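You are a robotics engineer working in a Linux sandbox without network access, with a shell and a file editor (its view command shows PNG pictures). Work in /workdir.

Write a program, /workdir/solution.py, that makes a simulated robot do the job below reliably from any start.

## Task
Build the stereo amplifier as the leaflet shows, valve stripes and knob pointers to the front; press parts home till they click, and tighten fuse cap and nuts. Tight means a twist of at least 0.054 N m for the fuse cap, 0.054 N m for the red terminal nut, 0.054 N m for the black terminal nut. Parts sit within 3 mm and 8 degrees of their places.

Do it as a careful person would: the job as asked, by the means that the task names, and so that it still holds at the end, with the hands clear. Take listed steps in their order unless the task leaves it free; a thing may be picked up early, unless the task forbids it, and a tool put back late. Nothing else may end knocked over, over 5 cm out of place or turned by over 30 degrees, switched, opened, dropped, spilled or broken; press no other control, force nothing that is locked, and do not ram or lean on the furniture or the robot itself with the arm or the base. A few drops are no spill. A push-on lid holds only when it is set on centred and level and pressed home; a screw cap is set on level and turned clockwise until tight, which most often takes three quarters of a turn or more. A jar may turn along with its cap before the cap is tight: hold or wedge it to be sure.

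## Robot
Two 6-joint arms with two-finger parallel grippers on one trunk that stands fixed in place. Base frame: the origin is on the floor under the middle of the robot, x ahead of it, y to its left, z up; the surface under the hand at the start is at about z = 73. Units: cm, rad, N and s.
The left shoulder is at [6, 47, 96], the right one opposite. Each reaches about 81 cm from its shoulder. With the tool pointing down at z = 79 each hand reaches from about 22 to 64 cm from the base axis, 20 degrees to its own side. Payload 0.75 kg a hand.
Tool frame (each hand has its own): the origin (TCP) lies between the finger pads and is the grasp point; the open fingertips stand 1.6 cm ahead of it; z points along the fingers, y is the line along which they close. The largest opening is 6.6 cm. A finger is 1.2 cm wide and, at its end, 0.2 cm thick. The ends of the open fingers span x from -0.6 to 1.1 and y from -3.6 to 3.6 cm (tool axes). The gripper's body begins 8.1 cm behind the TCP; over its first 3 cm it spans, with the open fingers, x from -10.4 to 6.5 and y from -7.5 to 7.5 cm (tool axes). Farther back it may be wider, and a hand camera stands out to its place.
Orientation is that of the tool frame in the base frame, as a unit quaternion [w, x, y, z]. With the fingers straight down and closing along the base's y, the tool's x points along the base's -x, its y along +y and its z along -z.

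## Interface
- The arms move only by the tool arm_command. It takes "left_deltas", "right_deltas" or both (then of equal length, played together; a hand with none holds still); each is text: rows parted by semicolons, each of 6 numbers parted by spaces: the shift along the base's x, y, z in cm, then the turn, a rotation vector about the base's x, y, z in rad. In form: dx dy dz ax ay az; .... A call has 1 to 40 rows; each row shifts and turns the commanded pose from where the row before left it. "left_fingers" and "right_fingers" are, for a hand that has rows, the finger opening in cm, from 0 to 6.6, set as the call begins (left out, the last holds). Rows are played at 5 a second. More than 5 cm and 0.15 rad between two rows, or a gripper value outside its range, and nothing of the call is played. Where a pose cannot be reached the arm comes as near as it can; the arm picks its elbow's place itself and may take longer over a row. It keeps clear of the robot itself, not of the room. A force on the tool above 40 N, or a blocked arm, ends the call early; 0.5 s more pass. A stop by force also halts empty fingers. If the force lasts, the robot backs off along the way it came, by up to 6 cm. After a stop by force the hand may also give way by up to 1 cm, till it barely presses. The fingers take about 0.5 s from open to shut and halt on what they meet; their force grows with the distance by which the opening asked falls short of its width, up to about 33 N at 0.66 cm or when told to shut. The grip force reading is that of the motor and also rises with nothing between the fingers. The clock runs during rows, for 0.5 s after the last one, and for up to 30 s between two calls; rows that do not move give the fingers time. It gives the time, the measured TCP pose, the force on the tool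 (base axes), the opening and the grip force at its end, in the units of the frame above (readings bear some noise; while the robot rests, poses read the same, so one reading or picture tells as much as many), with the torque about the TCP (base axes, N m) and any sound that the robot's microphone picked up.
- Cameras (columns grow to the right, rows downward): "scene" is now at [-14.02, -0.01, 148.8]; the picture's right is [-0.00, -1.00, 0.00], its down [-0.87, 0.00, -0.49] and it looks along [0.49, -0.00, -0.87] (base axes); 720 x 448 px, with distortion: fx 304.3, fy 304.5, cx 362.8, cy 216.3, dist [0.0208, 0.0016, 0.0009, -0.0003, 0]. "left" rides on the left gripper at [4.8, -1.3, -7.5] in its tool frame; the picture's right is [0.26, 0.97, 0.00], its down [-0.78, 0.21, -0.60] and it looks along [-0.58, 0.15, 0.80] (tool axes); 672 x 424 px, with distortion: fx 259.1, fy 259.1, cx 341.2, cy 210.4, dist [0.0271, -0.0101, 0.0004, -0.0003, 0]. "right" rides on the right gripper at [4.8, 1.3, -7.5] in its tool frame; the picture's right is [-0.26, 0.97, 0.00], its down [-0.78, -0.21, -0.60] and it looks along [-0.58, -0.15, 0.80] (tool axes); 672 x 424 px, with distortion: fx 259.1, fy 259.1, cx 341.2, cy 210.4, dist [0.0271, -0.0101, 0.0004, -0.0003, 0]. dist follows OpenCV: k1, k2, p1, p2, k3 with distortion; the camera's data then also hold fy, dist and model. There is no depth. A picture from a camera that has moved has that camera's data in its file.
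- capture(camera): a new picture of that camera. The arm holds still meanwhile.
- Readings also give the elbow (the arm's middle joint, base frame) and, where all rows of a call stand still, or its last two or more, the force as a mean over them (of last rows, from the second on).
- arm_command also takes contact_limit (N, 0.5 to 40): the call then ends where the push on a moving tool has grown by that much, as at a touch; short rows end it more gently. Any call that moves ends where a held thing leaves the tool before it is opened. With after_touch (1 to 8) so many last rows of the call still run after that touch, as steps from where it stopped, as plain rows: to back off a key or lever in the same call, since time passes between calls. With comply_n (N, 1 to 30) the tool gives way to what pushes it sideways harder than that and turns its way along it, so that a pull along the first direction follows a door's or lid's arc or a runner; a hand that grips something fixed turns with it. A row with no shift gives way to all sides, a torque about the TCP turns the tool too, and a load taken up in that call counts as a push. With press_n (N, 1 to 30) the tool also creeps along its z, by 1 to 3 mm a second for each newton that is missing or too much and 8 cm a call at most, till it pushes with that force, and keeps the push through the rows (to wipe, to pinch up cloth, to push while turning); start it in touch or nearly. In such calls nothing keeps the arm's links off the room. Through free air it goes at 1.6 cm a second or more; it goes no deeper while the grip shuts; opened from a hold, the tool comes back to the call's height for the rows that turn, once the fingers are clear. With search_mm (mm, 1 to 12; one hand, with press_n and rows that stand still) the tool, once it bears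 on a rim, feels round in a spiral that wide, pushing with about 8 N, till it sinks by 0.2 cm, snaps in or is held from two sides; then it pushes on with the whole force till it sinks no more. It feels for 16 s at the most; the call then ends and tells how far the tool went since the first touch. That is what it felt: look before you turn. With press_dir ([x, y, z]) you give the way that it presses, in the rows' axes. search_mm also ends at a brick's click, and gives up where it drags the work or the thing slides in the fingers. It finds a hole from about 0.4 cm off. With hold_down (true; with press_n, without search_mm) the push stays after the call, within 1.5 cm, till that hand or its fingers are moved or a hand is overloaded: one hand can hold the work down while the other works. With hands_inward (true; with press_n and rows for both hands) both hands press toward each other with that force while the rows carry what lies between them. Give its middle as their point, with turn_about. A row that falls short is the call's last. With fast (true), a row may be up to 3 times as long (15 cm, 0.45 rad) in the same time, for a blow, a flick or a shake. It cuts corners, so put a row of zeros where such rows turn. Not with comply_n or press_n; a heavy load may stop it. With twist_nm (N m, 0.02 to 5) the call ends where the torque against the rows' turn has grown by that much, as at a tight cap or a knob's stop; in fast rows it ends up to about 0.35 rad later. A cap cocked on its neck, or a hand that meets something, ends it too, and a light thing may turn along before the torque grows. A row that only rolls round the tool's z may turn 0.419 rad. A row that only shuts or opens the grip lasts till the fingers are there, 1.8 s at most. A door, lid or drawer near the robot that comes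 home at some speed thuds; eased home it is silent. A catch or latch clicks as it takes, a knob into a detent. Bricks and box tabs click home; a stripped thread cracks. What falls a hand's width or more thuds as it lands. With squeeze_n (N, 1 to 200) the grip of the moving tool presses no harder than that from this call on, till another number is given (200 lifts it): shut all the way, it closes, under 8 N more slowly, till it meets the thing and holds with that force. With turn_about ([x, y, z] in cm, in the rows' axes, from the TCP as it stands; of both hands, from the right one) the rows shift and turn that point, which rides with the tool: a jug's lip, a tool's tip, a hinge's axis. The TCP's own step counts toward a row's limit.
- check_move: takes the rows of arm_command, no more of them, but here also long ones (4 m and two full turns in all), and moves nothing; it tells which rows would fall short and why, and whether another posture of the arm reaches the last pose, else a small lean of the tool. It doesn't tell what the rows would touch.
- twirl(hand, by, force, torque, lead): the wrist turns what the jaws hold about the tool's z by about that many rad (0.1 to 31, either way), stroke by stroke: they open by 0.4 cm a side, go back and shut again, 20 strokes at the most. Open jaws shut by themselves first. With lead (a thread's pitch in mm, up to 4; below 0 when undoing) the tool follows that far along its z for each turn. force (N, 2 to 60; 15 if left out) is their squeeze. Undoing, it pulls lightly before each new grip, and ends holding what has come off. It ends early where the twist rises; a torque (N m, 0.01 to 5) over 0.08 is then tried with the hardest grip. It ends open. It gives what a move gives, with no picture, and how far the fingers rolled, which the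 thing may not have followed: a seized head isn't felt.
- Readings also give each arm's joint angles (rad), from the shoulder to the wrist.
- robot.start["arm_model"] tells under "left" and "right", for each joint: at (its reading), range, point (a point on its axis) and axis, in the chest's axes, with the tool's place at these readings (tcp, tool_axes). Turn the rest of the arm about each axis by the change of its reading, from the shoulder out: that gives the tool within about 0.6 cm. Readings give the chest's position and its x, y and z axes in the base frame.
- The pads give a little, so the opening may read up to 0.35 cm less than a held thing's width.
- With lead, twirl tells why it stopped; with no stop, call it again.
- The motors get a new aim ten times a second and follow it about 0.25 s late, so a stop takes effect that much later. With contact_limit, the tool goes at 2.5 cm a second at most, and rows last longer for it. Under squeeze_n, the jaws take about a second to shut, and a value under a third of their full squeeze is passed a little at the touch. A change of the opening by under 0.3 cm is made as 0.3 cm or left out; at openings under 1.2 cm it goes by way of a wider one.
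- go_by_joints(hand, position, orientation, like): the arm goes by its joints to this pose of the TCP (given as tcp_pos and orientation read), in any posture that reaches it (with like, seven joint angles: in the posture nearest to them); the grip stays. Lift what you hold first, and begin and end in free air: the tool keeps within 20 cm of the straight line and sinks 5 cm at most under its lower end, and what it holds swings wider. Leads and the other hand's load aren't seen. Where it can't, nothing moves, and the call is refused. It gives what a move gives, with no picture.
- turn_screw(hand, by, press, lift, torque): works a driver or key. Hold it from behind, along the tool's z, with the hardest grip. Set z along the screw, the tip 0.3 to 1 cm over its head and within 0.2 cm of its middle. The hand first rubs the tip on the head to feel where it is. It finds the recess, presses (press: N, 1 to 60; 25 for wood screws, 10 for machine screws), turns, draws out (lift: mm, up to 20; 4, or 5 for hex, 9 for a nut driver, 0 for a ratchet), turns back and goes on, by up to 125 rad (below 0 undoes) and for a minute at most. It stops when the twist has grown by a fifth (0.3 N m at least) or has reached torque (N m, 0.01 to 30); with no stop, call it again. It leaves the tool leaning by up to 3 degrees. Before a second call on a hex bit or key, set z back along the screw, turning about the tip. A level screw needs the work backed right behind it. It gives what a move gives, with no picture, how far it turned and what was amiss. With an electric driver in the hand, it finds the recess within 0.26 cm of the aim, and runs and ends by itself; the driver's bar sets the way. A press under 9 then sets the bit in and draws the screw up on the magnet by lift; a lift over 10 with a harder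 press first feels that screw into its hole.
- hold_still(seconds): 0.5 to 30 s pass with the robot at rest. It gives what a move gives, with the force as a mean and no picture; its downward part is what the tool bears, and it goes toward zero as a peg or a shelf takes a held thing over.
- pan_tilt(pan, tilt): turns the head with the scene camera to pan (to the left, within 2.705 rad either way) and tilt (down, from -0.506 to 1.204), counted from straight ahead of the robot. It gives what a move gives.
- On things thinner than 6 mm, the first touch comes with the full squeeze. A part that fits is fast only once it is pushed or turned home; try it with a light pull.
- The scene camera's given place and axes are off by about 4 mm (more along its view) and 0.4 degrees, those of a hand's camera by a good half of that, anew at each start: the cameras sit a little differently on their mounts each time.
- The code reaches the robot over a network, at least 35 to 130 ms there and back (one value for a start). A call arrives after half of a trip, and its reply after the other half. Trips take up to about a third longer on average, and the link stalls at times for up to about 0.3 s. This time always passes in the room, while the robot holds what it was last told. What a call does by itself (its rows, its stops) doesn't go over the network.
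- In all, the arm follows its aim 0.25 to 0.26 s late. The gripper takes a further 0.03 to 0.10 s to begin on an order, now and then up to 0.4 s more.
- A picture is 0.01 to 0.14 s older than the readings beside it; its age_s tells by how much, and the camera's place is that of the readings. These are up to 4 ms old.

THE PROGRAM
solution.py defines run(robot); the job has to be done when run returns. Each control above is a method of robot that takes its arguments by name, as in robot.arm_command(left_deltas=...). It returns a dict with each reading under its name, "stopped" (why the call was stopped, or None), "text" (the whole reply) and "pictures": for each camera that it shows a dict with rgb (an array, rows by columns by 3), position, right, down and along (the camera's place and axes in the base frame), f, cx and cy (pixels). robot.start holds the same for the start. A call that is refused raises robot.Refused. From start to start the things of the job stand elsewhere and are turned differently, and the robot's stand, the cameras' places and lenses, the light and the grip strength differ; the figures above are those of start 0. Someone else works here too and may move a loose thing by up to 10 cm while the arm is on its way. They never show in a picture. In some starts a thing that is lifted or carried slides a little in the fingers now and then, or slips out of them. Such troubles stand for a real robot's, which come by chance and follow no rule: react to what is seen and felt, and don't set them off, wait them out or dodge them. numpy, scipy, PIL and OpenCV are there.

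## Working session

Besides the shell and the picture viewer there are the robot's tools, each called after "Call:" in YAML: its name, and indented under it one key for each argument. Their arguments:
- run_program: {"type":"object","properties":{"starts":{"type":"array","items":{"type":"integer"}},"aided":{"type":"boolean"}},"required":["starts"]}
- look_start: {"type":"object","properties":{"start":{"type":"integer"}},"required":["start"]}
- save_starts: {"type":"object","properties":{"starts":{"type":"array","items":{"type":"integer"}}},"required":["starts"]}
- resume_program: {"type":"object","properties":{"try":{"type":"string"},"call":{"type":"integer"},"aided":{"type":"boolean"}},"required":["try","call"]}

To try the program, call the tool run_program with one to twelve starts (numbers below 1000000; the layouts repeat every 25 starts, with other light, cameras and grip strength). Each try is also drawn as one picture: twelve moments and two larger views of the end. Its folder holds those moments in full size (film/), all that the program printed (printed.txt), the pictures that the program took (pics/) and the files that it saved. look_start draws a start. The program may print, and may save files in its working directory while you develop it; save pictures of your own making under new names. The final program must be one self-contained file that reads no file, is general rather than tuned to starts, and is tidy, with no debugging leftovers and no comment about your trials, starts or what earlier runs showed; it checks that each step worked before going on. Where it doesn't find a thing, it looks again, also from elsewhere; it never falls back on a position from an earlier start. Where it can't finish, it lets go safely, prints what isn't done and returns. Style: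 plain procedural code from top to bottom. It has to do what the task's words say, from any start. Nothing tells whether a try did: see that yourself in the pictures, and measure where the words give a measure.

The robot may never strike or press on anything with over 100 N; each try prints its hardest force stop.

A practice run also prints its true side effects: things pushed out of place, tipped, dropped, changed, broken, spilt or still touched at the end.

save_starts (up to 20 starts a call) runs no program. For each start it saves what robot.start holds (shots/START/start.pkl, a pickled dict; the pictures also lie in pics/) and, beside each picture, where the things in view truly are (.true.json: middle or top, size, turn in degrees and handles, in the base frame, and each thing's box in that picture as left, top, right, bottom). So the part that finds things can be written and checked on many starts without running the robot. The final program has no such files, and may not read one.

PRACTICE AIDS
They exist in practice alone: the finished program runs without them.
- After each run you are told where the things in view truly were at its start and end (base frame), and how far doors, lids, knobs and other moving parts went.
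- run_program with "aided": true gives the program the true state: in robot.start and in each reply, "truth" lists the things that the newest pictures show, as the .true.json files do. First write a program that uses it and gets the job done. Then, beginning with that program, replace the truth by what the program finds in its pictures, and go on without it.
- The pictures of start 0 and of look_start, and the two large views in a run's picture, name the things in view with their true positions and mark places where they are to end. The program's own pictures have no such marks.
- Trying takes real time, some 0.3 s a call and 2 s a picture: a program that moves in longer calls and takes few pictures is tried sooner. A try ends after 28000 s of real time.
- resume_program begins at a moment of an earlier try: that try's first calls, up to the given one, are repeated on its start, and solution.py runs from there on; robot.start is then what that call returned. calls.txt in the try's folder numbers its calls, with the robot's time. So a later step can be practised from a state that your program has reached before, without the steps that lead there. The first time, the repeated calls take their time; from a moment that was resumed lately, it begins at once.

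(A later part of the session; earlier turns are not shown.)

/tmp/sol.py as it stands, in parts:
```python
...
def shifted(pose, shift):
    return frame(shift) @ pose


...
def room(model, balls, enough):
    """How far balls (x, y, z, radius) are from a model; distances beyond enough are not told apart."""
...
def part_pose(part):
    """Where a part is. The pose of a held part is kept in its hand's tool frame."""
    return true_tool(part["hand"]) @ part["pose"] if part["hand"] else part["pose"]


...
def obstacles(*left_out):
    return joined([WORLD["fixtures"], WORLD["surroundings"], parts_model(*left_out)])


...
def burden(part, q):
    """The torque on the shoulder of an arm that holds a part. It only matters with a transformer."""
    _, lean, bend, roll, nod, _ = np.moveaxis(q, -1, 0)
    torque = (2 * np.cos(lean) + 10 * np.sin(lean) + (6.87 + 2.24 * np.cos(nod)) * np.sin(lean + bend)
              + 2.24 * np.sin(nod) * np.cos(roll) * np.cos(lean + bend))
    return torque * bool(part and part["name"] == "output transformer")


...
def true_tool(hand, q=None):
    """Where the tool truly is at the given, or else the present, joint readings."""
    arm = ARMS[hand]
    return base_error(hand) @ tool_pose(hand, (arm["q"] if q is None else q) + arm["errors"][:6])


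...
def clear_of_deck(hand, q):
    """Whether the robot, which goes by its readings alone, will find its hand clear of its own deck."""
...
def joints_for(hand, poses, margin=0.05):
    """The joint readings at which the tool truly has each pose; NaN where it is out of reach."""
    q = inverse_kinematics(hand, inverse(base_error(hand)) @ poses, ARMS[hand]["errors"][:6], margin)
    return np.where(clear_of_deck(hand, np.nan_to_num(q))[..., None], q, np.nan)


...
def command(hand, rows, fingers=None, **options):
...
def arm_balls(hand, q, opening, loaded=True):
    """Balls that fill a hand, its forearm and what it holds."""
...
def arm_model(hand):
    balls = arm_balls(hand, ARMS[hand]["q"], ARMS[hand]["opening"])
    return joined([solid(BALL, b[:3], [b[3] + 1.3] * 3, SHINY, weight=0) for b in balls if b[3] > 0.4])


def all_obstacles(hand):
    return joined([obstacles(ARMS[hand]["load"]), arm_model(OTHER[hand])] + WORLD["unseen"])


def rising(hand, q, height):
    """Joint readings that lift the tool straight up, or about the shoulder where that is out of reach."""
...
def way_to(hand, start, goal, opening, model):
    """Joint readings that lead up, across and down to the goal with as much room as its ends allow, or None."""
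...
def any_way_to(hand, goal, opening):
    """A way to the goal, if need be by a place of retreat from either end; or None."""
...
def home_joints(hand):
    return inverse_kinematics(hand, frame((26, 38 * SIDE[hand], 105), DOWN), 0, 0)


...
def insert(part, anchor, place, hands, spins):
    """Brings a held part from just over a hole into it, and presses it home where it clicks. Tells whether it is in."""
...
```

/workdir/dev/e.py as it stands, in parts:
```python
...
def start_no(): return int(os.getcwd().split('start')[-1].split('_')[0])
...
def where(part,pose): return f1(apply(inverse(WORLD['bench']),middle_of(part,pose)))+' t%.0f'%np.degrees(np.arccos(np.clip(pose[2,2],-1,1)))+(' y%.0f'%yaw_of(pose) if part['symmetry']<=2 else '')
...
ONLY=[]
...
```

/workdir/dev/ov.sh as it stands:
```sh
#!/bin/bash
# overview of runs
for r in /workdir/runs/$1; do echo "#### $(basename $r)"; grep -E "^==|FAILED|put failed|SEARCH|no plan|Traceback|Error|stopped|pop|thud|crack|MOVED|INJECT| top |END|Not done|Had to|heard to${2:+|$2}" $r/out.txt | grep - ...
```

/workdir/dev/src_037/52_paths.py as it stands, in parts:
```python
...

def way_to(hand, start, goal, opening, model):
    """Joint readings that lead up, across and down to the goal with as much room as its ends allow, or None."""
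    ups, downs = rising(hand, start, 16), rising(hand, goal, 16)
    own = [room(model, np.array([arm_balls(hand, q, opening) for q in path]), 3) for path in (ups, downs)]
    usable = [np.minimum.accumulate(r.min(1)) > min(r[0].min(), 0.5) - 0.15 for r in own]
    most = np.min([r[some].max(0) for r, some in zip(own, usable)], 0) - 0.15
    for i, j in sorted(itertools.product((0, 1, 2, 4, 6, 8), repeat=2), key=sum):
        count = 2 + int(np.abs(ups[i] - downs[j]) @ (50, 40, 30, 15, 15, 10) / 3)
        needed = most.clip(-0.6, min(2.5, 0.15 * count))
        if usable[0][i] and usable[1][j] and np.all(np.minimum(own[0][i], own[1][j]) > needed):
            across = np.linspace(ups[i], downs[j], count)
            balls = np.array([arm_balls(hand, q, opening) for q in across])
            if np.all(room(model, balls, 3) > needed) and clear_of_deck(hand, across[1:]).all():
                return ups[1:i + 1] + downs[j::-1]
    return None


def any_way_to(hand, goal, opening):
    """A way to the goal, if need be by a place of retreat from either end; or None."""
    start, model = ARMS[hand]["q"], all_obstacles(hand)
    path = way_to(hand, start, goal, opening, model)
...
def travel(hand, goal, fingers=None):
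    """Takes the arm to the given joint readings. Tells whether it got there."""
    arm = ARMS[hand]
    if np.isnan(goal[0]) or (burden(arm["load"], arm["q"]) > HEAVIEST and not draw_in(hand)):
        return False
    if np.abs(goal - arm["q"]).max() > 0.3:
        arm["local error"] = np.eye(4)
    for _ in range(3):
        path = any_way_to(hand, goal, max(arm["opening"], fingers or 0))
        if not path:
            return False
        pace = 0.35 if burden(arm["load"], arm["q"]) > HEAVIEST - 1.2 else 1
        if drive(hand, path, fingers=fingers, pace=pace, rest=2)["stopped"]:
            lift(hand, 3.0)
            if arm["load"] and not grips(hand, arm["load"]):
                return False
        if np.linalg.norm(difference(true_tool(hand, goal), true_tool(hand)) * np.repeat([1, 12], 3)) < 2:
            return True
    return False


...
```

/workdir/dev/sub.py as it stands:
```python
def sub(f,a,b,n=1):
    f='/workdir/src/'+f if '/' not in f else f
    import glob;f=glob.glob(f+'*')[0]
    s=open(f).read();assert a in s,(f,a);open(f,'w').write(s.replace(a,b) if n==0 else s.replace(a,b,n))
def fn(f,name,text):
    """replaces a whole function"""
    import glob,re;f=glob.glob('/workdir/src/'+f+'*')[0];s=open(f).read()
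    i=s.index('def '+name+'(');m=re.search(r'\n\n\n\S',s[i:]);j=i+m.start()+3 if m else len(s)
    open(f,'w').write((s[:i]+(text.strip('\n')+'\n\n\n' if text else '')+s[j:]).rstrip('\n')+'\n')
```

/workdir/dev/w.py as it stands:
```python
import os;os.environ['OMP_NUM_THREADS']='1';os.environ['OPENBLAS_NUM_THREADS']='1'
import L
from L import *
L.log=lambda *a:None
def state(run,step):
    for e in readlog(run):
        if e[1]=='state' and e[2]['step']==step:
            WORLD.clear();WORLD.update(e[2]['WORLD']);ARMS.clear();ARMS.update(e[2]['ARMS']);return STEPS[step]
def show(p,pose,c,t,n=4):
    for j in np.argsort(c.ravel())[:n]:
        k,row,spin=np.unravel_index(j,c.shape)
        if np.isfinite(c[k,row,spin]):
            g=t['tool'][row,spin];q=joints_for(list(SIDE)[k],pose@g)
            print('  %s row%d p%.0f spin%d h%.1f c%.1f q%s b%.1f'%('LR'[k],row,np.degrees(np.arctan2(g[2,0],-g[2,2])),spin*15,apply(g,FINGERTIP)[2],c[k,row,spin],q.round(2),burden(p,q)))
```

```bash
cd /workdir/dev; cat > /tmp/c.py <<'E'
import sys; sys.path.insert(0,'/workdir/dev')
from w import *
state('039_start46',6); P=WORLD['parts']
state('039_start46',7)
print([(p['name'],p['fitted']) for p in WORLD['parts']])
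for h in SIDE:
    m=all_obstacles(h);q=ARMS[h]['q'];o=ARMS[h]['opening']
    print(h,q,o,any_way_to(h,home_joints(h),o) is not None)
    ups=rising(h,q,16)
    for mm in (obstacles(),arm_model(OTHER[h])):
        r=room(mm,np.array([arm_balls(h,q,o) for q in ups]),3);print(r.min(1),r.argmin(1))
    tool=true_tool(h)
    for way in (-tool[:3,2],X,-X,Y,-Y):
        q2=joints_for(h,shifted(tool,6*way+Z))
        if np.isfinite(q2[0]): print(way,room(m,np.array([arm_balls(h,x,o) for x in np.linspace(q,q2,7)]),3).min(1),way_to(h,q,q2,o,m) is not None,way_to(h,q2,home_joints(h),o,m) is not None)
E
python /tmp/c.py; grep -n "def look_from" -A32 ../src/55_locate.py
```

```text
[('cartridge fuse', True), ('pointer knob', True), ('fuse cap', True), ('red terminal nut', True), ('black terminal nut', True), ('pilot lamp jewel', True)]
left [0.659 0.842 0.972 0.026 1.131 0.079] 4.41 False
[2.7 3.  3.  3.  3.  3.  3.  3.  3. ] [11  0  0  0  0  0  0  0  0]
[ 0.741  0.541 -0.164 -0.006  0.773  1.736  3.     3.     3.   ] [34 44 44 44 44 44  0  0  0]
[-0.184  0.112  0.977] [ 0.741  1.032  0.419  0.022 -0.084  0.121  0.6  ] False True
[-1. -0. -0.] [0.741 1.286 1.141 0.704 0.464 0.479 0.759] False True
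[0. 1. 0.] [0.741 1.197 1.76  1.831 2.061 2.426 2.277] False True
right [ 0.664  0.969  1.007  1.187  0.703 -2.183] 6.59 False
[2.428 3.    3.    3.    3.    3.    3.    3.    3.   ] [27  0  0  0  0  0  0  0  0]
[ 0.741  0.492 -0.605 -1.641 -2.323 -3.357 -2.782 -1.273  0.316] [24 34 34 28 20  7 10  4  1]
[-0.108 -0.842  0.528] [0.741 1.028 1.31  1.563 1.867 2.369 3.   ] False True
[-1. -0. -0.] [ 0.741 -0.181 -1.098 -1.958 -2.331 -2.008 -2.008] False False
[-0. -1. -0.] [0.741 1.272 1.852 1.785 1.63  1.679 2.093] False True
177:def look_from(hand, target, eyes, costs, novelty=0.0):
178-    """Points a hand's camera at a target from the cheapest place that it can get to. Tells whether it could."""
179-    arm, mount = ARMS[hand], camera_mount(hand)
180-    sights = pointing(CLEAR_SIGHTS @ mount[:3, :3].T)
181-    holds = np.array([[rot(roll * Z) @ sight.T for roll in SPINS[::2]] for sight in sights])
182-    tools = np.tile(np.eye(4), (len(eyes),) + holds.shape[:2] + (1, 1))
183-    tools[..., :3, :3] = pointing(target - eyes)[:, None, None] @ holds
184-    tools[..., :3, 3] = eyes[:, None, None] - tools[..., :3, :3] @ mount[:3, 3]
185-    q = joints_for(hand, tools, 0.1)
186-    costs = costs[:, None, None] + SIGHT_COSTS[:, None] + 0.3 * posture_cost(q) + 0.1 * np.abs(q - arm["q"]).max(-1)
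187-    for told in arm["sightings"] if novelty else []:
188-        costs += novelty * np.exp(-np.sum(((q - told["q"]) * (2, 2, 2, 1.5, 1.5, 0.6)) ** 2, -1) / 2)
189-    order = np.argsort(np.nan_to_num(costs, nan=np.inf), axis=None)[:np.isfinite(costs).sum()]
190-    model, tries = all_obstacles(hand), 0
191-    for some in np.array_split(order, 1 + len(order) // 200):
192-        balls = moved_balls(tools.reshape(-1, 4, 4)[some], SHUT_HAND + WIDE_OPEN * HAND_SPREAD)
193-        for k in some[room(model, balls, 2).min(-1, initial=2) > 1.3][:3]:
194-            if travel(hand, q.reshape(-1, 6)[k], WIDE_OPEN):
195-                return True
196-            tries += 1
197-        if tries > 8:
198-            break
199-    return False
200-
201-
202-def find_bench():
203-    """Finds the chassis, and with it the mat and the racks, with the head's camera."""
204-    model = joined([chassis_model(), bench_model()])
205-    eye = np.array([-40.0, 0, 70])
206-    ways = unit(np.mgrid[-17:18:1.2, -48:48:1.2, MAT_LEVEL:0:10].reshape(3, -1).T - eye)
207-    first, depth, normal = cast(model, eye, ways)
208-    points, colours = eye + ways * depth[:, None], shaded(model, first, normal)
209-    for pan, tilt in ((0, 0.9), (0.3, 0.8), (-0.3, 0.8)):
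```

```bash
cd /workdir/dev; cat x.py; grep -l INJECT ../runs/*/out.txt | sed 's|../runs/||; s|_start.*||' | uniq -c; ls; cat sub.py; grep -n "TABLE_\|def surroundings_model" -A0 ../src/*.py; sed -n '/def surroundings_model/,/^def obstacles/p' ../src/40_bench.py | head -60
```

```text
import os
os.environ['OMP_NUM_THREADS']='1';os.environ['OPENBLAS_NUM_THREADS']='1'
import L
from L import *
cv2.setNumThreads(1)
DOWN=np.diag([-1.,1,-1])
def rv(*a): return rot(np.radians(a))
class Rec:
    """records every call; pictures are kept as PNG bytes"""
    def __init__(s,robot):
        s.robot=robot; s.start=robot.start; s.Refused=robot.Refused; s.n=0; s.f=open('log.pkl','wb'); s.k=0; s.put('start',{},robot.start); s.truth=robot.start.get('truth'); s.all_truth=[]
    def put(s,name,k,r):
        r=dict(r); r['pictures']={c:dict(p,rgb=cv2.imencode('.png',p['rgb'],[16,1])[1]) for c,p in r.get('pictures',{}).items()}
        if s.f.tell()>25e6: s.k+=1;s.f=open('log%02d.pkl'%s.k,'wb')
        pickle.dump((s.n,name,k,r),s.f); s.f.flush()
    def note(s,name,data): pickle.dump((s.n,name,data,{}),s.f); s.f.flush()
    def __getattr__(s,name):
        def f(**k):
            r=getattr(s.robot,name)(**k); s.n+=1; s.put(name,k,r); s.last=r; s.t=r.get('t') or s.__dict__.get('t',0)
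            if r.get('truth'):
                s.truth=r['truth'];seen=s.__dict__.setdefault('seen',[])
                held=[a['load']['name'] for a in ARMS.values() if a.get('load')]
                for t in r['truth']:
                    if 'centre' not in t: continue
                    o=[x for x in seen if x['name']==t['name'] and math.dist(x['centre'],t['centre'])<2.5]
                    if t['name'] in held: seen[:]=[x for x in seen if x['name']!=t['name']]
                    elif not o: seen.append(dict(t))
                    elif math.dist(o[0]['centre'],t['centre'])>.22 or abs((o[0].get('tilt') or 0)-(t.get('tilt') or 0))>3:
                        print(f'   [{s.n}] MOVED',t['name'],o[0]['centre'],o[0].get('tilt'),'->',t['centre'],t.get('tilt'));o[0].update(t)
            x=[l for l in r['text'].split('\n') if not l.startswith(('left_','right_','t:','chest','head','left joints','right joints','taken','stops so far'))]
            if x: print(f'   [{s.n}]',x)
            return r
        return f
_take=L.take_view
def take_view(h):
    v=_take(h);R=WORLD['robot'];v['n']=R.n
    R.note('v',dict(pose=v['pose'],hand=h,match=v['match'],bench=WORLD['bench'],chassis=WORLD['chassis'],arms={k:{x:a[x] for x in ('q','opening','errors','stated mount','local error')} for k,a in ARMS.items()},
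        parts=[(p['name'],p['pose'],p['hand'],p['fitted']) for p in WORLD['parts']]))
    return v
L.take_view=take_view
      3 027
D.pkl
L.py
P.pkl
__pycache__
arm.py
arm2.py
arm3.py
arm4.py
att.py
ba.py
build.py
cache
ch.py
cl.py
close.py
crops.py
crops2.py
dims.py
e.py
f.py
fd.py
ft.py
hf.py
hist.py
jt.py
k.py
kin0.py
kin1.py
kin2.py
ky.py
ky2.py
ld.py
main14.py
main16.py
main19.py
mc.py
mc2.py
mcv.py
mon.sh
o.sh
old.py
out012.txt
ov.sh
p.sh
pc.py
pl.py
plant.py
pt.py
pv.py
pw.py
realign.py
s.sh
sc.py
se.py
seq.py
show.py
slim.py
sol_037.py
src_021
src_029
src_031
src_033
src_037
src_c5
st.py
sub.py
sv.py
t.py
tr.py
vf.py
vy.py
w.py
x.py
y.py
def sub(f,a,b,n=1):
    f='/workdir/src/'+f if '/' not in f else f
    import glob;f=glob.glob(f+'*')[0]
    s=open(f).read();assert a in s,(f,a);open(f,'w').write(s.replace(a,b) if n==0 else s.replace(a,b,n))
def fn(f,name,text):
    """replaces a whole function"""
    import glob,re;f=glob.glob('/workdir/src/'+f+'*')[0];s=open(f).read()
    i=s.index('def '+name+'(');m=re.search(r'\n\n\n\S',s[i:]);j=i+m.start()+3 if m else len(s)
    open(f,'w').write((s[:i]+(text.strip('\n')+'\n\n\n' if text else '')+s[j:]).rstrip('\n')+'\n')
../src/40_bench.py:9:MAT_LEVEL, TABLE_LEVEL = -5.2, -6.2
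--
../src/40_bench.py:11:TABLE_HEIGHT = 73.0
--
../src/40_bench.py:47:              box(middle, 0, TABLE_LEVEL, MAT_LEVEL - 0.02, depth, width, (170, 150, 120), weight=0),
../src/40_bench.py:48:              box(16.3, 0, TABLE_LEVEL - 3, TABLE_LEVEL, 79.6, 124, TABLE, weight=0),
--
../src/40_bench.py:57:def surroundings_model():
--
../src/40_bench.py:59:    leaflet = placed(box(0.5, 22.7, 0, 31, 1.5, 44, SHINY), frame((23.6, 0, TABLE_LEVEL), rot(0.365 * Y)))
--
../src/40_bench.py:61:                          box(43, -97, -30, 90, 60, 60, SHINY), box(31, 22.7, -30, TABLE_LEVEL + 2, 12, 44, SHINY)])
--
../src/55_locate.py:212:        bench = frame((46, 0, TABLE_HEIGHT - TABLE_LEVEL))
--
../src/55_locate.py:222:            WORLD["bench"] = frame((*bench[:2, 3], TABLE_HEIGHT - TABLE_LEVEL), rot(rotvec(bench) * Z))
--
../src/58_find.py:66:    points = np.moveaxis(np.mgrid[low[0]:high[0]:step, low[1]:high[1]:step, TABLE_LEVEL:0:10][..., 0], 0, -1)
--
../src/60_plan.py:73:    return chosen(model, model["centre"][:, 2] > TABLE_HEIGHT + 1.05)
def surroundings_model():
    """What the arms keep clear of besides the bench: the leaflet, the wall, the bin, the shelves, their own deck."""
    leaflet = placed(box(0.5, 22.7, 0, 31, 1.5, 44, SHINY), frame((23.6, 0, TABLE_LEVEL), rot(0.365 * Y)))
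    room_around = joined([leaflet, box(0, 71.5, -30, 90, 200, 20, SHINY), box(56, 0, -30, 90, 42, 200, SHINY),
                          box(43, -97, -30, 90, 60, 60, SHINY), box(31, 22.7, -30, TABLE_LEVEL + 2, 12, 44, SHINY)])
    feet = [cylinder(*shoulder(hand)[:2], 83, 92, 9.5, SHINY) for hand in SIDE]
    deck = box(DECK_EDGE[0] - 30, 0, 70, DECK_EDGE[1], 60, 122, SHINY)
    return joined([placed(room_around, WORLD["bench"]), deck] + feet)


def unseen_model():
    """The space that parts may take up while it isn't known where they are."""
    return placed(joined([box(4, 0, -30, MAT_LEVEL + 6.3, 58, 122, SHINY), box(7.3, 31.5, -30, 5.6, 5, 20, SHINY),
                          box(0.8, 0, -30, 3.5, 20, 34, SHINY)]), WORLD["bench"])
```

```bash
cd /workdir; cat src/58_find.py
```

```text
# ---------------------------------------------------------------------------
# Finding the loose parts: by their colours first, and then by their edges.
# ---------------------------------------------------------------------------

# The colours that parts are found by, and the middle and spread of the hues that each shows.
TINTS = np.array([[SHINY, (3.1, -0.25, 0), (0.25, 0.25, 0.08)], [BLACK, (2.45, -0.12, -0.04), (0.2, 0.2, 0.08)],
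                  [BLUE, (2.75, -2.0, -0.3), (0.25, 0.35, 0.15)], [CREAM, (3.2, 0.15, 0.17), (0.15, 0.2, 0.09)],
                  [RED, (2.75, 1.5, -1.7), (0.25, 0.6, 0.5)], [GREEN, (2.7, -0.7, 2.3), (0.3, 0.5, 0.8)]])
CELL = 3
# The corners of the ground that is searched, in the bench's frame.
GROUND = np.array([(-23, -61), (33, 61.1)])


def tint_map(view):
    """A coarse map of a view: how far off known things are, and how much better each tint fits than they do."""
    pixels = np.mgrid[:view["size"][0]:CELL, :view["size"][1]:CELL].T.astype(float)
    model, shape = joined([WORLD["fixtures"], WORLD["surroundings"]]), pixels.shape[:2]
    first, depth, normal = cast(model, view["pose"][:3, 3], unit(rays(view, pixels.reshape(-1, 2))))
    expected = shaded(model, first, normal).reshape(*shape, 3)
    depth = depth.reshape(shape) * in_sight(view, pixels)
    seen = sample(cv2.GaussianBlur(view["image"], (0, 0), 1), pixels)
    level = (depth > 0) & (normal[:, 2].reshape(shape) > 0.9) & (expected[..., 0] > 0)
    seen = hues(seen / (np.median(seen[level] / expected[level], 0) if level.any() else 1))
    plain = hues(expected)
    roughness = (ndimage.morphological_gradient(seen[..., 0], 3)
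                 - 5 * ndimage.morphological_gradient(plain, (5, 5, 1)).sum(-1))
    gap = seen - plain
    gap[..., 0] = np.abs(gap[..., 0] - gap[..., 0].clip(-0.2, 0.1)) + (roughness - 0.05).clip(0)
    odd = np.linalg.norm(gap / (np.abs(plain) * (0, 0.12, 0.25) + (0.1, 0.15, 0.06)), axis=-1).clip(0, 3)
    odd[expected[..., 0] < 0] = 1.5
    gains = odd[..., None] - np.linalg.norm((seen[..., None, :] - TINTS[:, 1]) / TINTS[:, 2], axis=-1)
    return dict(view, pixels=pixels, depth=depth, gains=(gains / 1.5).clip(-1, 1))


def strike_off(maps, model):
    """Takes what a model covers out of the maps."""
    model = dict(model, half=model["half"] + 0.15)
    for view in maps:
        depth = cast(model, view["pose"][:3, 3], unit(rays(view, view["pixels"].reshape(-1, 2))))[1]
        depth = depth.reshape(view["depth"].shape)
        covered = depth < view["depth"]
        view["depth"][covered], view["gains"][covered] = depth[covered], view["gains"][covered].clip(-1, 0)


def sighted(view, points):
    """How well a map shows each point, and its row and column there."""
    pixels = project(view, points)
    column, row = np.moveaxis((pixels / CELL + 0.5).astype(int) * in_sight(view, pixels)[..., None], -1, 0)
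    distance = np.linalg.norm(points - view["pose"][:3, 3], axis=-1)
    return (distance < view["depth"][row, column]) * (2 - distance / 22).clip(0, 1), row, column


def likeness(maps, points, tints):
    """For each point, how much the maps look like its tint there."""
    total, weights = 0, 0.5
    for view in maps:
        weight, row, column = sighted(view, points)
        total, weights = total + weight * view["gains"][row, column, tints], weights + weight
    return total / weights


def ground_grid(step, around, reach):
    """Points around a place on the table, the mat, the racks and the chassis."""
    middle = apply(inverse(WORLD["bench"]), around)[:2].clip(*GROUND)
    low, high = (middle - reach).clip(*GROUND), (middle + reach).clip(*GROUND)
    points = np.moveaxis(np.mgrid[low[0]:high[0]:step, low[1]:high[1]:step, TABLE_LEVEL:0:10][..., 0], 0, -1)
    points = apply(WORLD["bench"], points)
    slabs = chosen(WORLD["fixtures"], (WORLD["fixtures"]["form"] == BOX) & (WORLD["fixtures"]["half"][:, 0] > 1))
    for centre, turn, half in zip(slabs["centre"], slabs["turn"], slabs["half"]):
        over = np.all(np.abs((points - centre) @ turn)[..., :2] < half[:2] + 0.5, -1)
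        points[over, 2] = np.maximum(points[over, 2], centre[2] + half[2])
    return points


def body_points(part):
    """Points that fill a part, and the tint of each."""
    model, side = part["model"], np.linspace(-0.75, 0.75, 3) * part["radius"]
    points = np.array(list(itertools.product(side, side, np.linspace(0.15, part["top"] - 0.15, 5), [0])))
    if part["symmetry"] != 2:
        points = points[points[:, 0] * points[:, 1] == 0]
    inside = np.array([room(chosen(model, [k]), points, 1) < 0.05 for k in range(len(model["form"]))])
    tints = np.argmin(np.linalg.norm(model["colour"][inside.argmax(0), None] - TINTS[:, 0], axis=2), 1)
    return points[inside.any(0), :3], tints[inside.any(0)]


def best_by_colour(part, maps, spot, tilt):
    """Of the poses in which a part rests near a spot with a given tilt, the score and pose of the best."""
    points, tints = body_points(part)
    pose = turned(tilt, Y) @ frame(-part["top"] / 2 * Z)
    spot = spot - height_span(placed(part["model"], pose))[0] * Z
    poses = np.array([frame(spot, rot(yaw * Z)) @ pose
                      for yaw in (SPINS if np.sin(tilt) > 0.1 or part["symmetry"] == 2 else [0])])
    for step in (0.16 * part["top"] + 0.2, 0.05 * part["top"] + 0.1):
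        poses = np.concatenate([shifted(poses, (x * step, y * step, 0)) for x in range(-2, 3) for y in range(-2, 3)])
        scores = likeness(maps, points @ np.swapaxes(poses[:, :3, :3], 1, 2) + poses[:, None, :3, 3], tints)
        scores = np.mean([scores[:, tints == tint].mean(1) for tint in set(tints)], 0)
        poses = poses[np.argsort(-scores)[:8]]
    return scores.max(), poses[0]


def confirmed(part, maps, pose):
    """A part's pose as fitted to the views that show it best, and the share of its edges that they have."""
    points = apply(pose, body_points(part)[0])
    views = sorted(maps, key=lambda view: -sighted(view, points)[0].sum())[:4]
    return fit_pose(chosen(part["model"], ~marks_of(part)), views, joined([WORLD["fixtures"], parts_model(part)]),
                    pose, frame(middle_of(part, pose)), RESTING_SPREAD)


def likeliest_pose(part, maps, ground):
    """Where a part that is not in a rack most likely rests, or None."""
    points, tints = body_points(part)
    hope = likeness(maps, ground + min(part["radius"], 1.4) * Z, tints.max())
    hope = ndimage.uniform_filter(hope, 1 + 2 * int(1.4 * part["radius"] * np.mean(tints == tints.max())))
    model, found = obstacles(part), [(0.6, None)]
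    for _ in range(6):
        spot = ground.reshape(-1, 3)[np.argmax(hope)]
        if hope.max() < -0.2:
            break
        hope[np.linalg.norm(ground - spot, axis=2) < 1 + part["top"] / 2] = -1
        near = sorted(maps, key=lambda view: -sighted(view, spot + points)[0].sum())[:6]
        guesses = [best_by_colour(part, near, spot, tilt)
                   for tilt in ((0.4, np.pi / 2) if part["symmetry"] == 2 else (0, np.pi / 2, np.pi))]
        for colour, guess in guesses:
            if colour > max(0, max(score for score, _ in guesses) - 0.25):
                pose, match = confirmed(part, maps, guess)
                sunk = room(model, np.column_stack([apply(pose, points), np.zeros(len(points))]), 1) < -0.2
                found.append((match + 0.7 * colour - 2 * sunk.mean(), pose))
                log("candidate", part, pose, match, found[-1][0])
    return max(found, key=lambda one: one[0])[1]


def find_parts(maps, ground):
    """Looks for the parts that are missing, in their racks first."""
    by_size = sorted(STEPS, key=lambda step: -KINDS[step[0]]["radius"] * KINDS[step[0]]["top"])
    for name, hole in RACK_HOLES + [(name, None) for name, _ in by_size]:
        if sum(part["name"] == name for part in WORLD["parts"]) == sum(step[0] == name for step in STEPS):
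            continue
        part = new_part(name, None)
        if not hole:
            part["pose"] = likeliest_pose(part, maps, ground)
        elif vacant(on_bench(hole), part):
            pose, match = confirmed(part, maps, on_bench(hole))
            log("candidate", part, pose, match, 0)
            if match > 0.4 and np.linalg.norm(difference(pose, on_bench(hole))[:5]) < 0.6:
                part["pose"] = pose
        if part["pose"] is not None:
            WORLD["parts"].append(part)
            strike_off(maps, placed(part["model"], part["pose"]))
```

```bash
cd /workdir/dev; grep -l INJECT *.py; cat y.py | head -40; ./ov.sh '027_*' | cut -c1-420 | head -40; sed -n 1,200p ../src/42_parts.py | grep -n "def " 
```

```text
y.py
# deliberate yaw errors
from e import *
import e
_pick=L.pick_up;K=[0]
def pick(part,hand,grasp):
    ok=_pick(part,hand,grasp)
    if ok and part['symmetry']==1:
        K[0]+=1;a=(10,-10,-7,8)[(K[0]+start_no())%4];part['pose']=part['pose']@turned(np.radians(a),Z);print('INJECT',a)
    return ok
L.pick_up=pick
e.ONLY[:]=[5,11,12,15,16]
run=e.run
#### 027_start15
83 SEARCH 25  100 missing ['valve shield'] 169 SEARCH 40  100 missing [] 
cartridgefuse@169 fusecap@169 pilotlamp@169 redterminal@169 blackterminal@169 
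pointerknob@169 INJECT 10 
pointerknob@238 outputtransformer@238 outputtransformer@238 smoothingcapacitor@238 smoothingcapacitor@238 
smalldriver@238 INJECT -10 314 top left 0.00 [325] MOVED small driver valve [35.8, 15.2, 82.5] 2 -> [35.8, 15.3, 82.3] 0 
smalldriver@340 INJECT -7 
valveshield@421 valveshield@421 
outputvalve@421 INJECT 8 
rectifiervalve@479 INJECT 10 
outputvalve@546 END 547 t 1077.6 cpu 85 

#### 027_start17
90 SEARCH 28  100 missing [] 
cartridgefuse@90 fusecap@90 pilotlamp@90 redterminal@90 blackterminal@90 
pointerknob@90 INJECT -7 
pointerknob@159 outputtransformer@159 outputtransformer@159 smoothingcapacitor@159 smoothingcapacitor@159 
smalldriver@159 INJECT 8 [211] ['stopped in row 2 (right hand): the force on the tool passed its limit at 49 N  223 put failed 253 SEARCH 8  14 missing [] INJECT 10 INJECT -10 [347] ["stopped in row 3 (left hand): the force on the tool changed by as much as was asked [383] ["stopped in row 3 (left hand): the force on the tool changed by as much as was asked [446] ["stopped in row 3 (left hand): the force on the tool 
smalldriver@609 INJECT 10 
valveshield@672 valveshield@672 
outputvalve@672 INJECT -10 
rectifiervalve@738 INJECT -7 
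outputvalve@815 END 816 t 1389.0 cpu 96 

#### 027_start19
89 SEARCH 27  100 missing [] 
cartridgefuse@89 fusecap@89 pilotlamp@89 redterminal@89 blackterminal@89 
pointerknob@89 [103] MOVED valve shield [42.1, -35.1, 75.4] 90 -> [42.4, -35.2, 75.4] 90 [103] MOVED smoothing capacitor [35.4, -0.2, 75.5] 90 -> [35.5, -0.5, 75.5] 90 INJECT 10 
pointerknob@152 outputtransformer@152 outputtransformer@152 smoothingcapacitor@152 smoothingcapacitor@152 
smalldriver@152 INJECT -10 
smalldriver@217 INJECT -7 284 top right -15.00 [300] MOVED small driver valve [45.6, -5.4, 82.4] 5 -> [45.8, -5.3, 82.3] 0 
valveshield@313 valveshield@313 
outputvalve@313 INJECT 8 
rectifiervalve@387 INJECT 10 
outputvalve@451 END 452 t 786.5 cpu 51 

10:def kind(solids, radius, grips, rise, proud, fastening="click", symmetry=24, pushes=5, slides=True):
20:def rod(low, high, radius, colour, **more):
24:def nut(colour):
29:def valve(bulb, dome, plate, mica, base, **handling):
36:def octal_base(colour):
95:def on_bench(position, turn=None):
99:def on_chassis(position):
103:def hole_at(part, pose):
110:def vacant(hole, part):
115:def rim_height(part, pose):
119:def place_chassis(pose):
128:def new_part(name, pose):
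132:def part_pose(part):
137:def middle_of(part, pose=None):
141:def parts_model(*left_out):
147:def obstacles(*left_out):
```

```bash
cd /workdir/dev; cat > /tmp/ed.py <<'E'
import sys; sys.path.insert(0,'/workdir/dev')
from sub import *
fn('52','way_to','''
def way_to(hand, start, goal, opening, model):
    """Joint readings that lead up, across and down to the goal with as much room as its ends allow, or None.
    For a short way, the room at its very ends will also do."""
    ups, downs = rising(hand, start, 16), rising(hand, goal, 16)
    own = [room(model, np.array([arm_balls(hand, q, opening) for q in path]), 3) for path in (ups, downs)]
    usable = [np.minimum.accumulate(r.min(1)) > min(r[0].min(), 0.5) - 0.15 for r in own]
    most = np.min([r[some].max(0) for r, some in zip(own, usable)], 0)
    tries = [(i, j, most) for i, j in sorted(itertools.product((0, 1, 2, 4, 6, 8), repeat=2), key=sum)]
    for i, j, had in tries + [(0, 0, np.minimum(own[0][0], own[1][0]).clip(None, 1))]:
        count = 2 + int(np.abs(ups[i] - downs[j]) @ (50, 40, 30, 15, 15, 10) / 3)
        needed = (had - 0.15).clip(-0.6, min(2.5, 0.15 * count))
        if (usable[0][i] and usable[1][j] and (had is most or count < 14)
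                and np.all(np.minimum(own[0][i], own[1][j]) > needed)):
            across = np.linspace(ups[i], downs[j], count)
            balls = np.array([arm_balls(hand, q, opening) for q in across])
            if np.all(room(model, balls, 3) > needed) and clear_of_deck(hand, across[1:]).all():
                return ups[1:i + 1] + downs[j::-1]
    return None
''')
sub('52','''pace = 0.35 if burden(arm["load"], arm["q"]) > HEAVIEST - 1.2 else 1''','''pace = 0.35 if burden(arm["load"], arm["q"]) > HEAVIEST - 1.2 else 0.5 if arm["load"] else 1''')
E
python /tmp/ed.py; python /tmp/c.py; sed -n 1,150p ../src/42_parts.py | sed -n '42,150p'
```

```text
[('cartridge fuse', True), ('pointer knob', True), ('fuse cap', True), ('red terminal nut', True), ('black terminal nut', True), ('pilot lamp jewel', True)]
left [0.659 0.842 0.972 0.026 1.131 0.079] 4.41 True
[2.7 3.  3.  3.  3.  3.  3.  3.  3. ] [11  0  0  0  0  0  0  0  0]
[ 0.741  0.541 -0.164 -0.006  0.773  1.736  3.     3.     3.   ] [34 44 44 44 44 44  0  0  0]
[-0.184  0.112  0.977] [ 0.741  1.032  0.419  0.022 -0.084  0.121  0.6  ] False True
[-1. -0. -0.] [0.741 1.286 1.141 0.704 0.464 0.479 0.759] False True
[0. 1. 0.] [0.741 1.197 1.76  1.831 2.061 2.426 2.277] True True
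right [ 0.664  0.969  1.007  1.187  0.703 -2.183] 6.59 True
[2.428 3.    3.    3.    3.    3.    3.    3.    3.   ] [27  0  0  0  0  0  0  0  0]
[ 0.741  0.492 -0.605 -1.641 -2.323 -3.357 -2.782 -1.273  0.316] [24 34 34 28 20  7 10  4  1]
[-0.108 -0.842  0.528] [0.741 1.028 1.31  1.563 1.867 2.369 3.   ] True True
[-1. -0. -0.] [ 0.741 -0.181 -1.098 -1.958 -2.331 -2.008 -2.008] False False
[-0. -1. -0.] [0.741 1.272 1.852 1.785 1.63  1.679 2.093] True True
    "cartridge fuse": kind([rod(0.63, 2.56, 0.29, GLASS), rod(0, 0.63, 0.3, SHINY), rod(2.56, 3.19, 0.3, SHINY)],
                           0.3, (2.75,), 1.65, 0.4, "loose"),
    "pilot lamp jewel": kind([rod(0, 0.87, 0.89, SHINY), rod(-0.63, 0, 0.47, SHINY),
                              lathed([(0.87, 0.75), (1.32, 0.56), (1.51, 0.1)], GREEN)],
                             0.89, (0.68,), 0.63, 0.2, pushes=3),
    "fuse cap": kind([rod(0, 2.48, 0.97, BLACK), rod(-0.005, 0.1, 0.6, HOLE)],
                     0.97, (1.6, 1.0, 2.0), 0.7, 0.35, "screw"),
    "black terminal nut": nut(BLACK),
    "red terminal nut": nut(RED),
    "pointer knob": kind([lathed([(0, 1.43), (1.92, 1.37), (2.09, 1.23)], CREAM),
                          box(-0.73, 0, 2.09, 2.11, 1.32, 0.26, BLACK)],
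                         1.43, (1.3, 0.8), 1.4, 0.2, symmetry=1, pushes=3),
    "output transformer": kind([box(0, 0, 0, 5.06, 5.12, 5.12, IRON, fillet=0.3), box(0, 0, 5.06, 5.08, 0.6, 4, GOLD)]
                               + [cylinder(0, y, -1.05, 0, 0.17, BRASS) for y in (-1.5, 1.5)],
                               2.56, (2.7, 3.8, 1.5), 0.92, 0.16, symmetry=2),
    "smoothing capacitor": kind([rod(0, 5.78, 1.46, BLUE, fillet=0.15), rod(5.78, 5.8, 1.2, WHITE)],
                                1.46, (4.0, 2.8, 4.9, 1.4, 5.35), 1.15, 0.1),
    "valve shield": kind([rod(0, 6.27, 1.38, SHINY), rod(-0.005, 0.1, 1.25, BLACK), rod(6.2, 6.275, 0.56, HOLE)],
                         1.38, (4.4, 3.1, 5.4, 1.5), 5.9, 0.2),
    "small driver valve": valve([(0, 1.04), (4.1, 1.04)], [(4.62, 0.74), (4.93, 0.2)], (0.73, 3.3, 0.59, 1.27), 0.81,
                                [box(-1.05, 0, 0.15, 1.95, 0.02, 0.43, CHALK, weight=0.6),
                                 rod(-0.65, 0, 0.6, SHINY, weight=0)],
                                radius=1.04, grips=(2.5, 1.4, 3.5), rise=0.6, proud=0.33, pushes=3, slides=False),
    "output valve": valve([(1.95, 1.46), (6.8, 1.46)], [(7.62, 1.2), (7.92, 0.5)], (2.82, 5.95, 1.0, 1.73), 1.2,
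                          octal_base(EBONY), radius=1.46, grips=(4.6, 6.0), rise=1.35, proud=0.2),
    "rectifier valve": valve([(1.95, 1.4), (4.84, 1.93), (5.93, 1.99), (7.6, 1.61)], [(8.63, 1.07), (9.12, 0.23)],
                             (2.95, 6.55, 1.0, 1.78), 1.18, octal_base(BROWN),
                             radius=1.97, grips=(5.4,), rise=1.35, proud=0.2),
}

# The leaflet's steps: each part and its seat on the chassis.
STEPS = [("cartridge fuse", (-6.4, 0, 0.1)),
         ("fuse cap", (-6.4, 0, 1.05)), ("pilot lamp jewel", (-4.2, -15, 0.75)),
         ("red terminal nut", (-1.8, 15, 0.7)), ("black terminal nut", (-6.4, 15, 0.7)),
         ("pointer knob", (-6, -9.8, 0.2)), ("pointer knob", (-6, 9.8, 0.2)),
         ("output transformer", (7, -13.3, 1.28)), ("output transformer", (7, 13.3, 1.28)),
         ("smoothing capacitor", (7, -7, 0.05)), ("smoothing capacitor", (7, 7, 0.05)),
         ("small driver valve", (-2.6, 5.3, 1.0)), ("small driver valve", (-2.6, -5.3, 1.0)),
         ("valve shield", (-2.6, 5.3, 0.05)), ("valve shield", (-2.6, -5.3, 0.05)),
         ("output valve", (0, -10.5, 1.45)), ("rectifier valve", (0, 0, 1.45)), ("output valve", (0, 10.5, 1.45))]

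# How far a part may be off its seat sideways, upward and by angle, and the twist in N m that is taken for tight.
ALLOWED = np.array([0.3, 0.3, np.radians(8)])
TIGHT = 0.08

# The holes of the racks: where a part that stands in one has its origin.
RACK_HOLES = [("output valve", (7.3, 39, -3.65)), ("output valve", (7.3, 31.5, -3.65)),
              ("rectifier valve", (7.3, 24, -3.65)),
              ("small driver valve", (7.3, -23, -4.04)), ("small driver valve", (7.3, -29.5, -4.04)),
              ("cartridge fuse", (7.3, -35.5, MAT_LEVEL)), ("pilot lamp jewel", (7.3, -40.5, -4.04)),
              ("output transformer", (-1.7, 37.5, -3.85)), ("output transformer", (-1.7, -37.5, -3.85))]


def on_bench(position, turn=None):
    return WORLD["bench"] @ frame(position, turn)


def on_chassis(position):
    return WORLD["chassis"] @ frame(position)


def hole_at(part, pose):
    """The hole of a rack or the seat that a part would stand in at a pose, or None."""
    holes = [on_bench(hole) for name, hole in RACK_HOLES if name == part["name"]]
    holes += [on_chassis(seat) for name, seat in STEPS if name == part["name"]]
    return next((hole for hole in holes if pose[2, 2] > 0.9 and np.linalg.norm((hole - pose)[:3, 3]) < 1), None)


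def vacant(hole, part):
    radius = max(part["radius"], 1)
    return room(parts_model(part), np.r_[hole[:3, 3] + radius * Z, radius][None], 1)[0] > 0


def rim_height(part, pose):
    return 0 if hole_at(part, pose) is None else part["rise"]


def place_chassis(pose):
    """Notes where the chassis stands; what is fitted goes along with it."""
    for part in WORLD["parts"]:
        if part["fitted"]:
            part["pose"] = pose @ inverse(WORLD["chassis"]) @ part["pose"]
    WORLD["chassis"] = pose
    WORLD["fixtures"] = joined([placed(chassis_model(), pose), placed(bench_model(), WORLD["bench"])])


def new_part(name, pose):
    return dict(KINDS[name], name=name, pose=pose, hand=None, fast=False, fitted=False, tried=[])


def part_pose(part):
    """Where a part is. The pose of a held part is kept in its hand's tool frame."""
    return true_tool(part["hand"]) @ part["pose"] if part["hand"] else part["pose"]


def middle_of(part, pose=None):
    return apply(part_pose(part) if pose is None else pose, Z * part["top"] / 2)


def parts_model(*left_out):
    return joined([chosen(WORLD["fixtures"], slice(0))]
                  + [placed(part["model"], part_pose(part)) for part in WORLD["parts"]
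                     if not any(part is other for other in left_out)])


def obstacles(*left_out):
    return joined([WORLD["fixtures"], WORLD["surroundings"], parts_model(*left_out)])
```

```bash
cd /workdir/dev; cat > d.py <<'E'
# lets parts fall on purpose, to practise the recovery
from e import *
import e
S=dict(mode=None,n0=0);RNG=np.random.default_rng(start_no())
_drive=L.drive
def drive(hand,path,**o):
    part=ARMS[hand]['load'];R=WORLD['robot']
    if R.n-S['n0']>380 and S['n0'] and not any(a['load'] for a in ARMS.values()): S['n0']=0;raise RuntimeError('STEP TOO LONG')
    if not(part and (S['mode']=='lift' and o.get('pace')==.25 or S['mode'] and o.get('pace') in (.35,.5) and o.get('rest')==2)): return _drive(hand,path,**o)
    P=np.array([ARMS[hand]['q']]+list(path));s=np.r_[0,np.cumsum(np.abs(np.diff(P,axis=0))@(50,40,30,15,15,10))]
    u=s[-1]*(1 if S['mode']=='lift' else RNG.uniform(.15,1));q=np.array([np.interp(u,s,c) for c in P.T])
    _drive(hand,list(P[1:][s[1:]<u-1e-6])+[q],**dict(o,rest=0));at=where(part,part_pose(part))
    L.command(hand,[STILL],fingers=part['width']+1);r=L.command(hand,[STILL]*3,fingers=0)
    print('INJECT',S['mode'],at,ARMS[hand]['opening']);S['mode']=None
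    return dict(r,stopped='left')
L.drive=drive
_se=L.search_everywhere
def se(effort):
    if S['n0'] and effort>1: raise RuntimeError('LOST '+str([(x['centre'],x['tilt']) for x in WORLD['robot'].seen if x['name']==S['name']]))
    _se(effort)
L.search_everywhere=se
DROPS=[]
_c=L.carry_out
def carry(name,seat):
    S.update(name=name,n0=WORLD['robot'].n,mode=(RNG.choice(['lift','travel','travel']) if STEPS.index((name,seat)) in DROPS else None))
    return _c(name,seat)
L.carry_out=carry
run=e.run
E
cat > ../solution.py <<'E'
import sys; sys.path.insert(0,'/workdir/dev')
import e, d
k=e.start_no()%3
e.ONLY[:]=[7,8,9,10,11,12,13,14]
d.DROPS[:]=[[7,8,9,10,13,14],[8,9,10,11,13,14],[7,9,10,12,13,14]][k]
run=e.run
E
sed -i 's/|thud|crack|MOVED|/|crack|/' ov.sh
```

```text
(no output)
```

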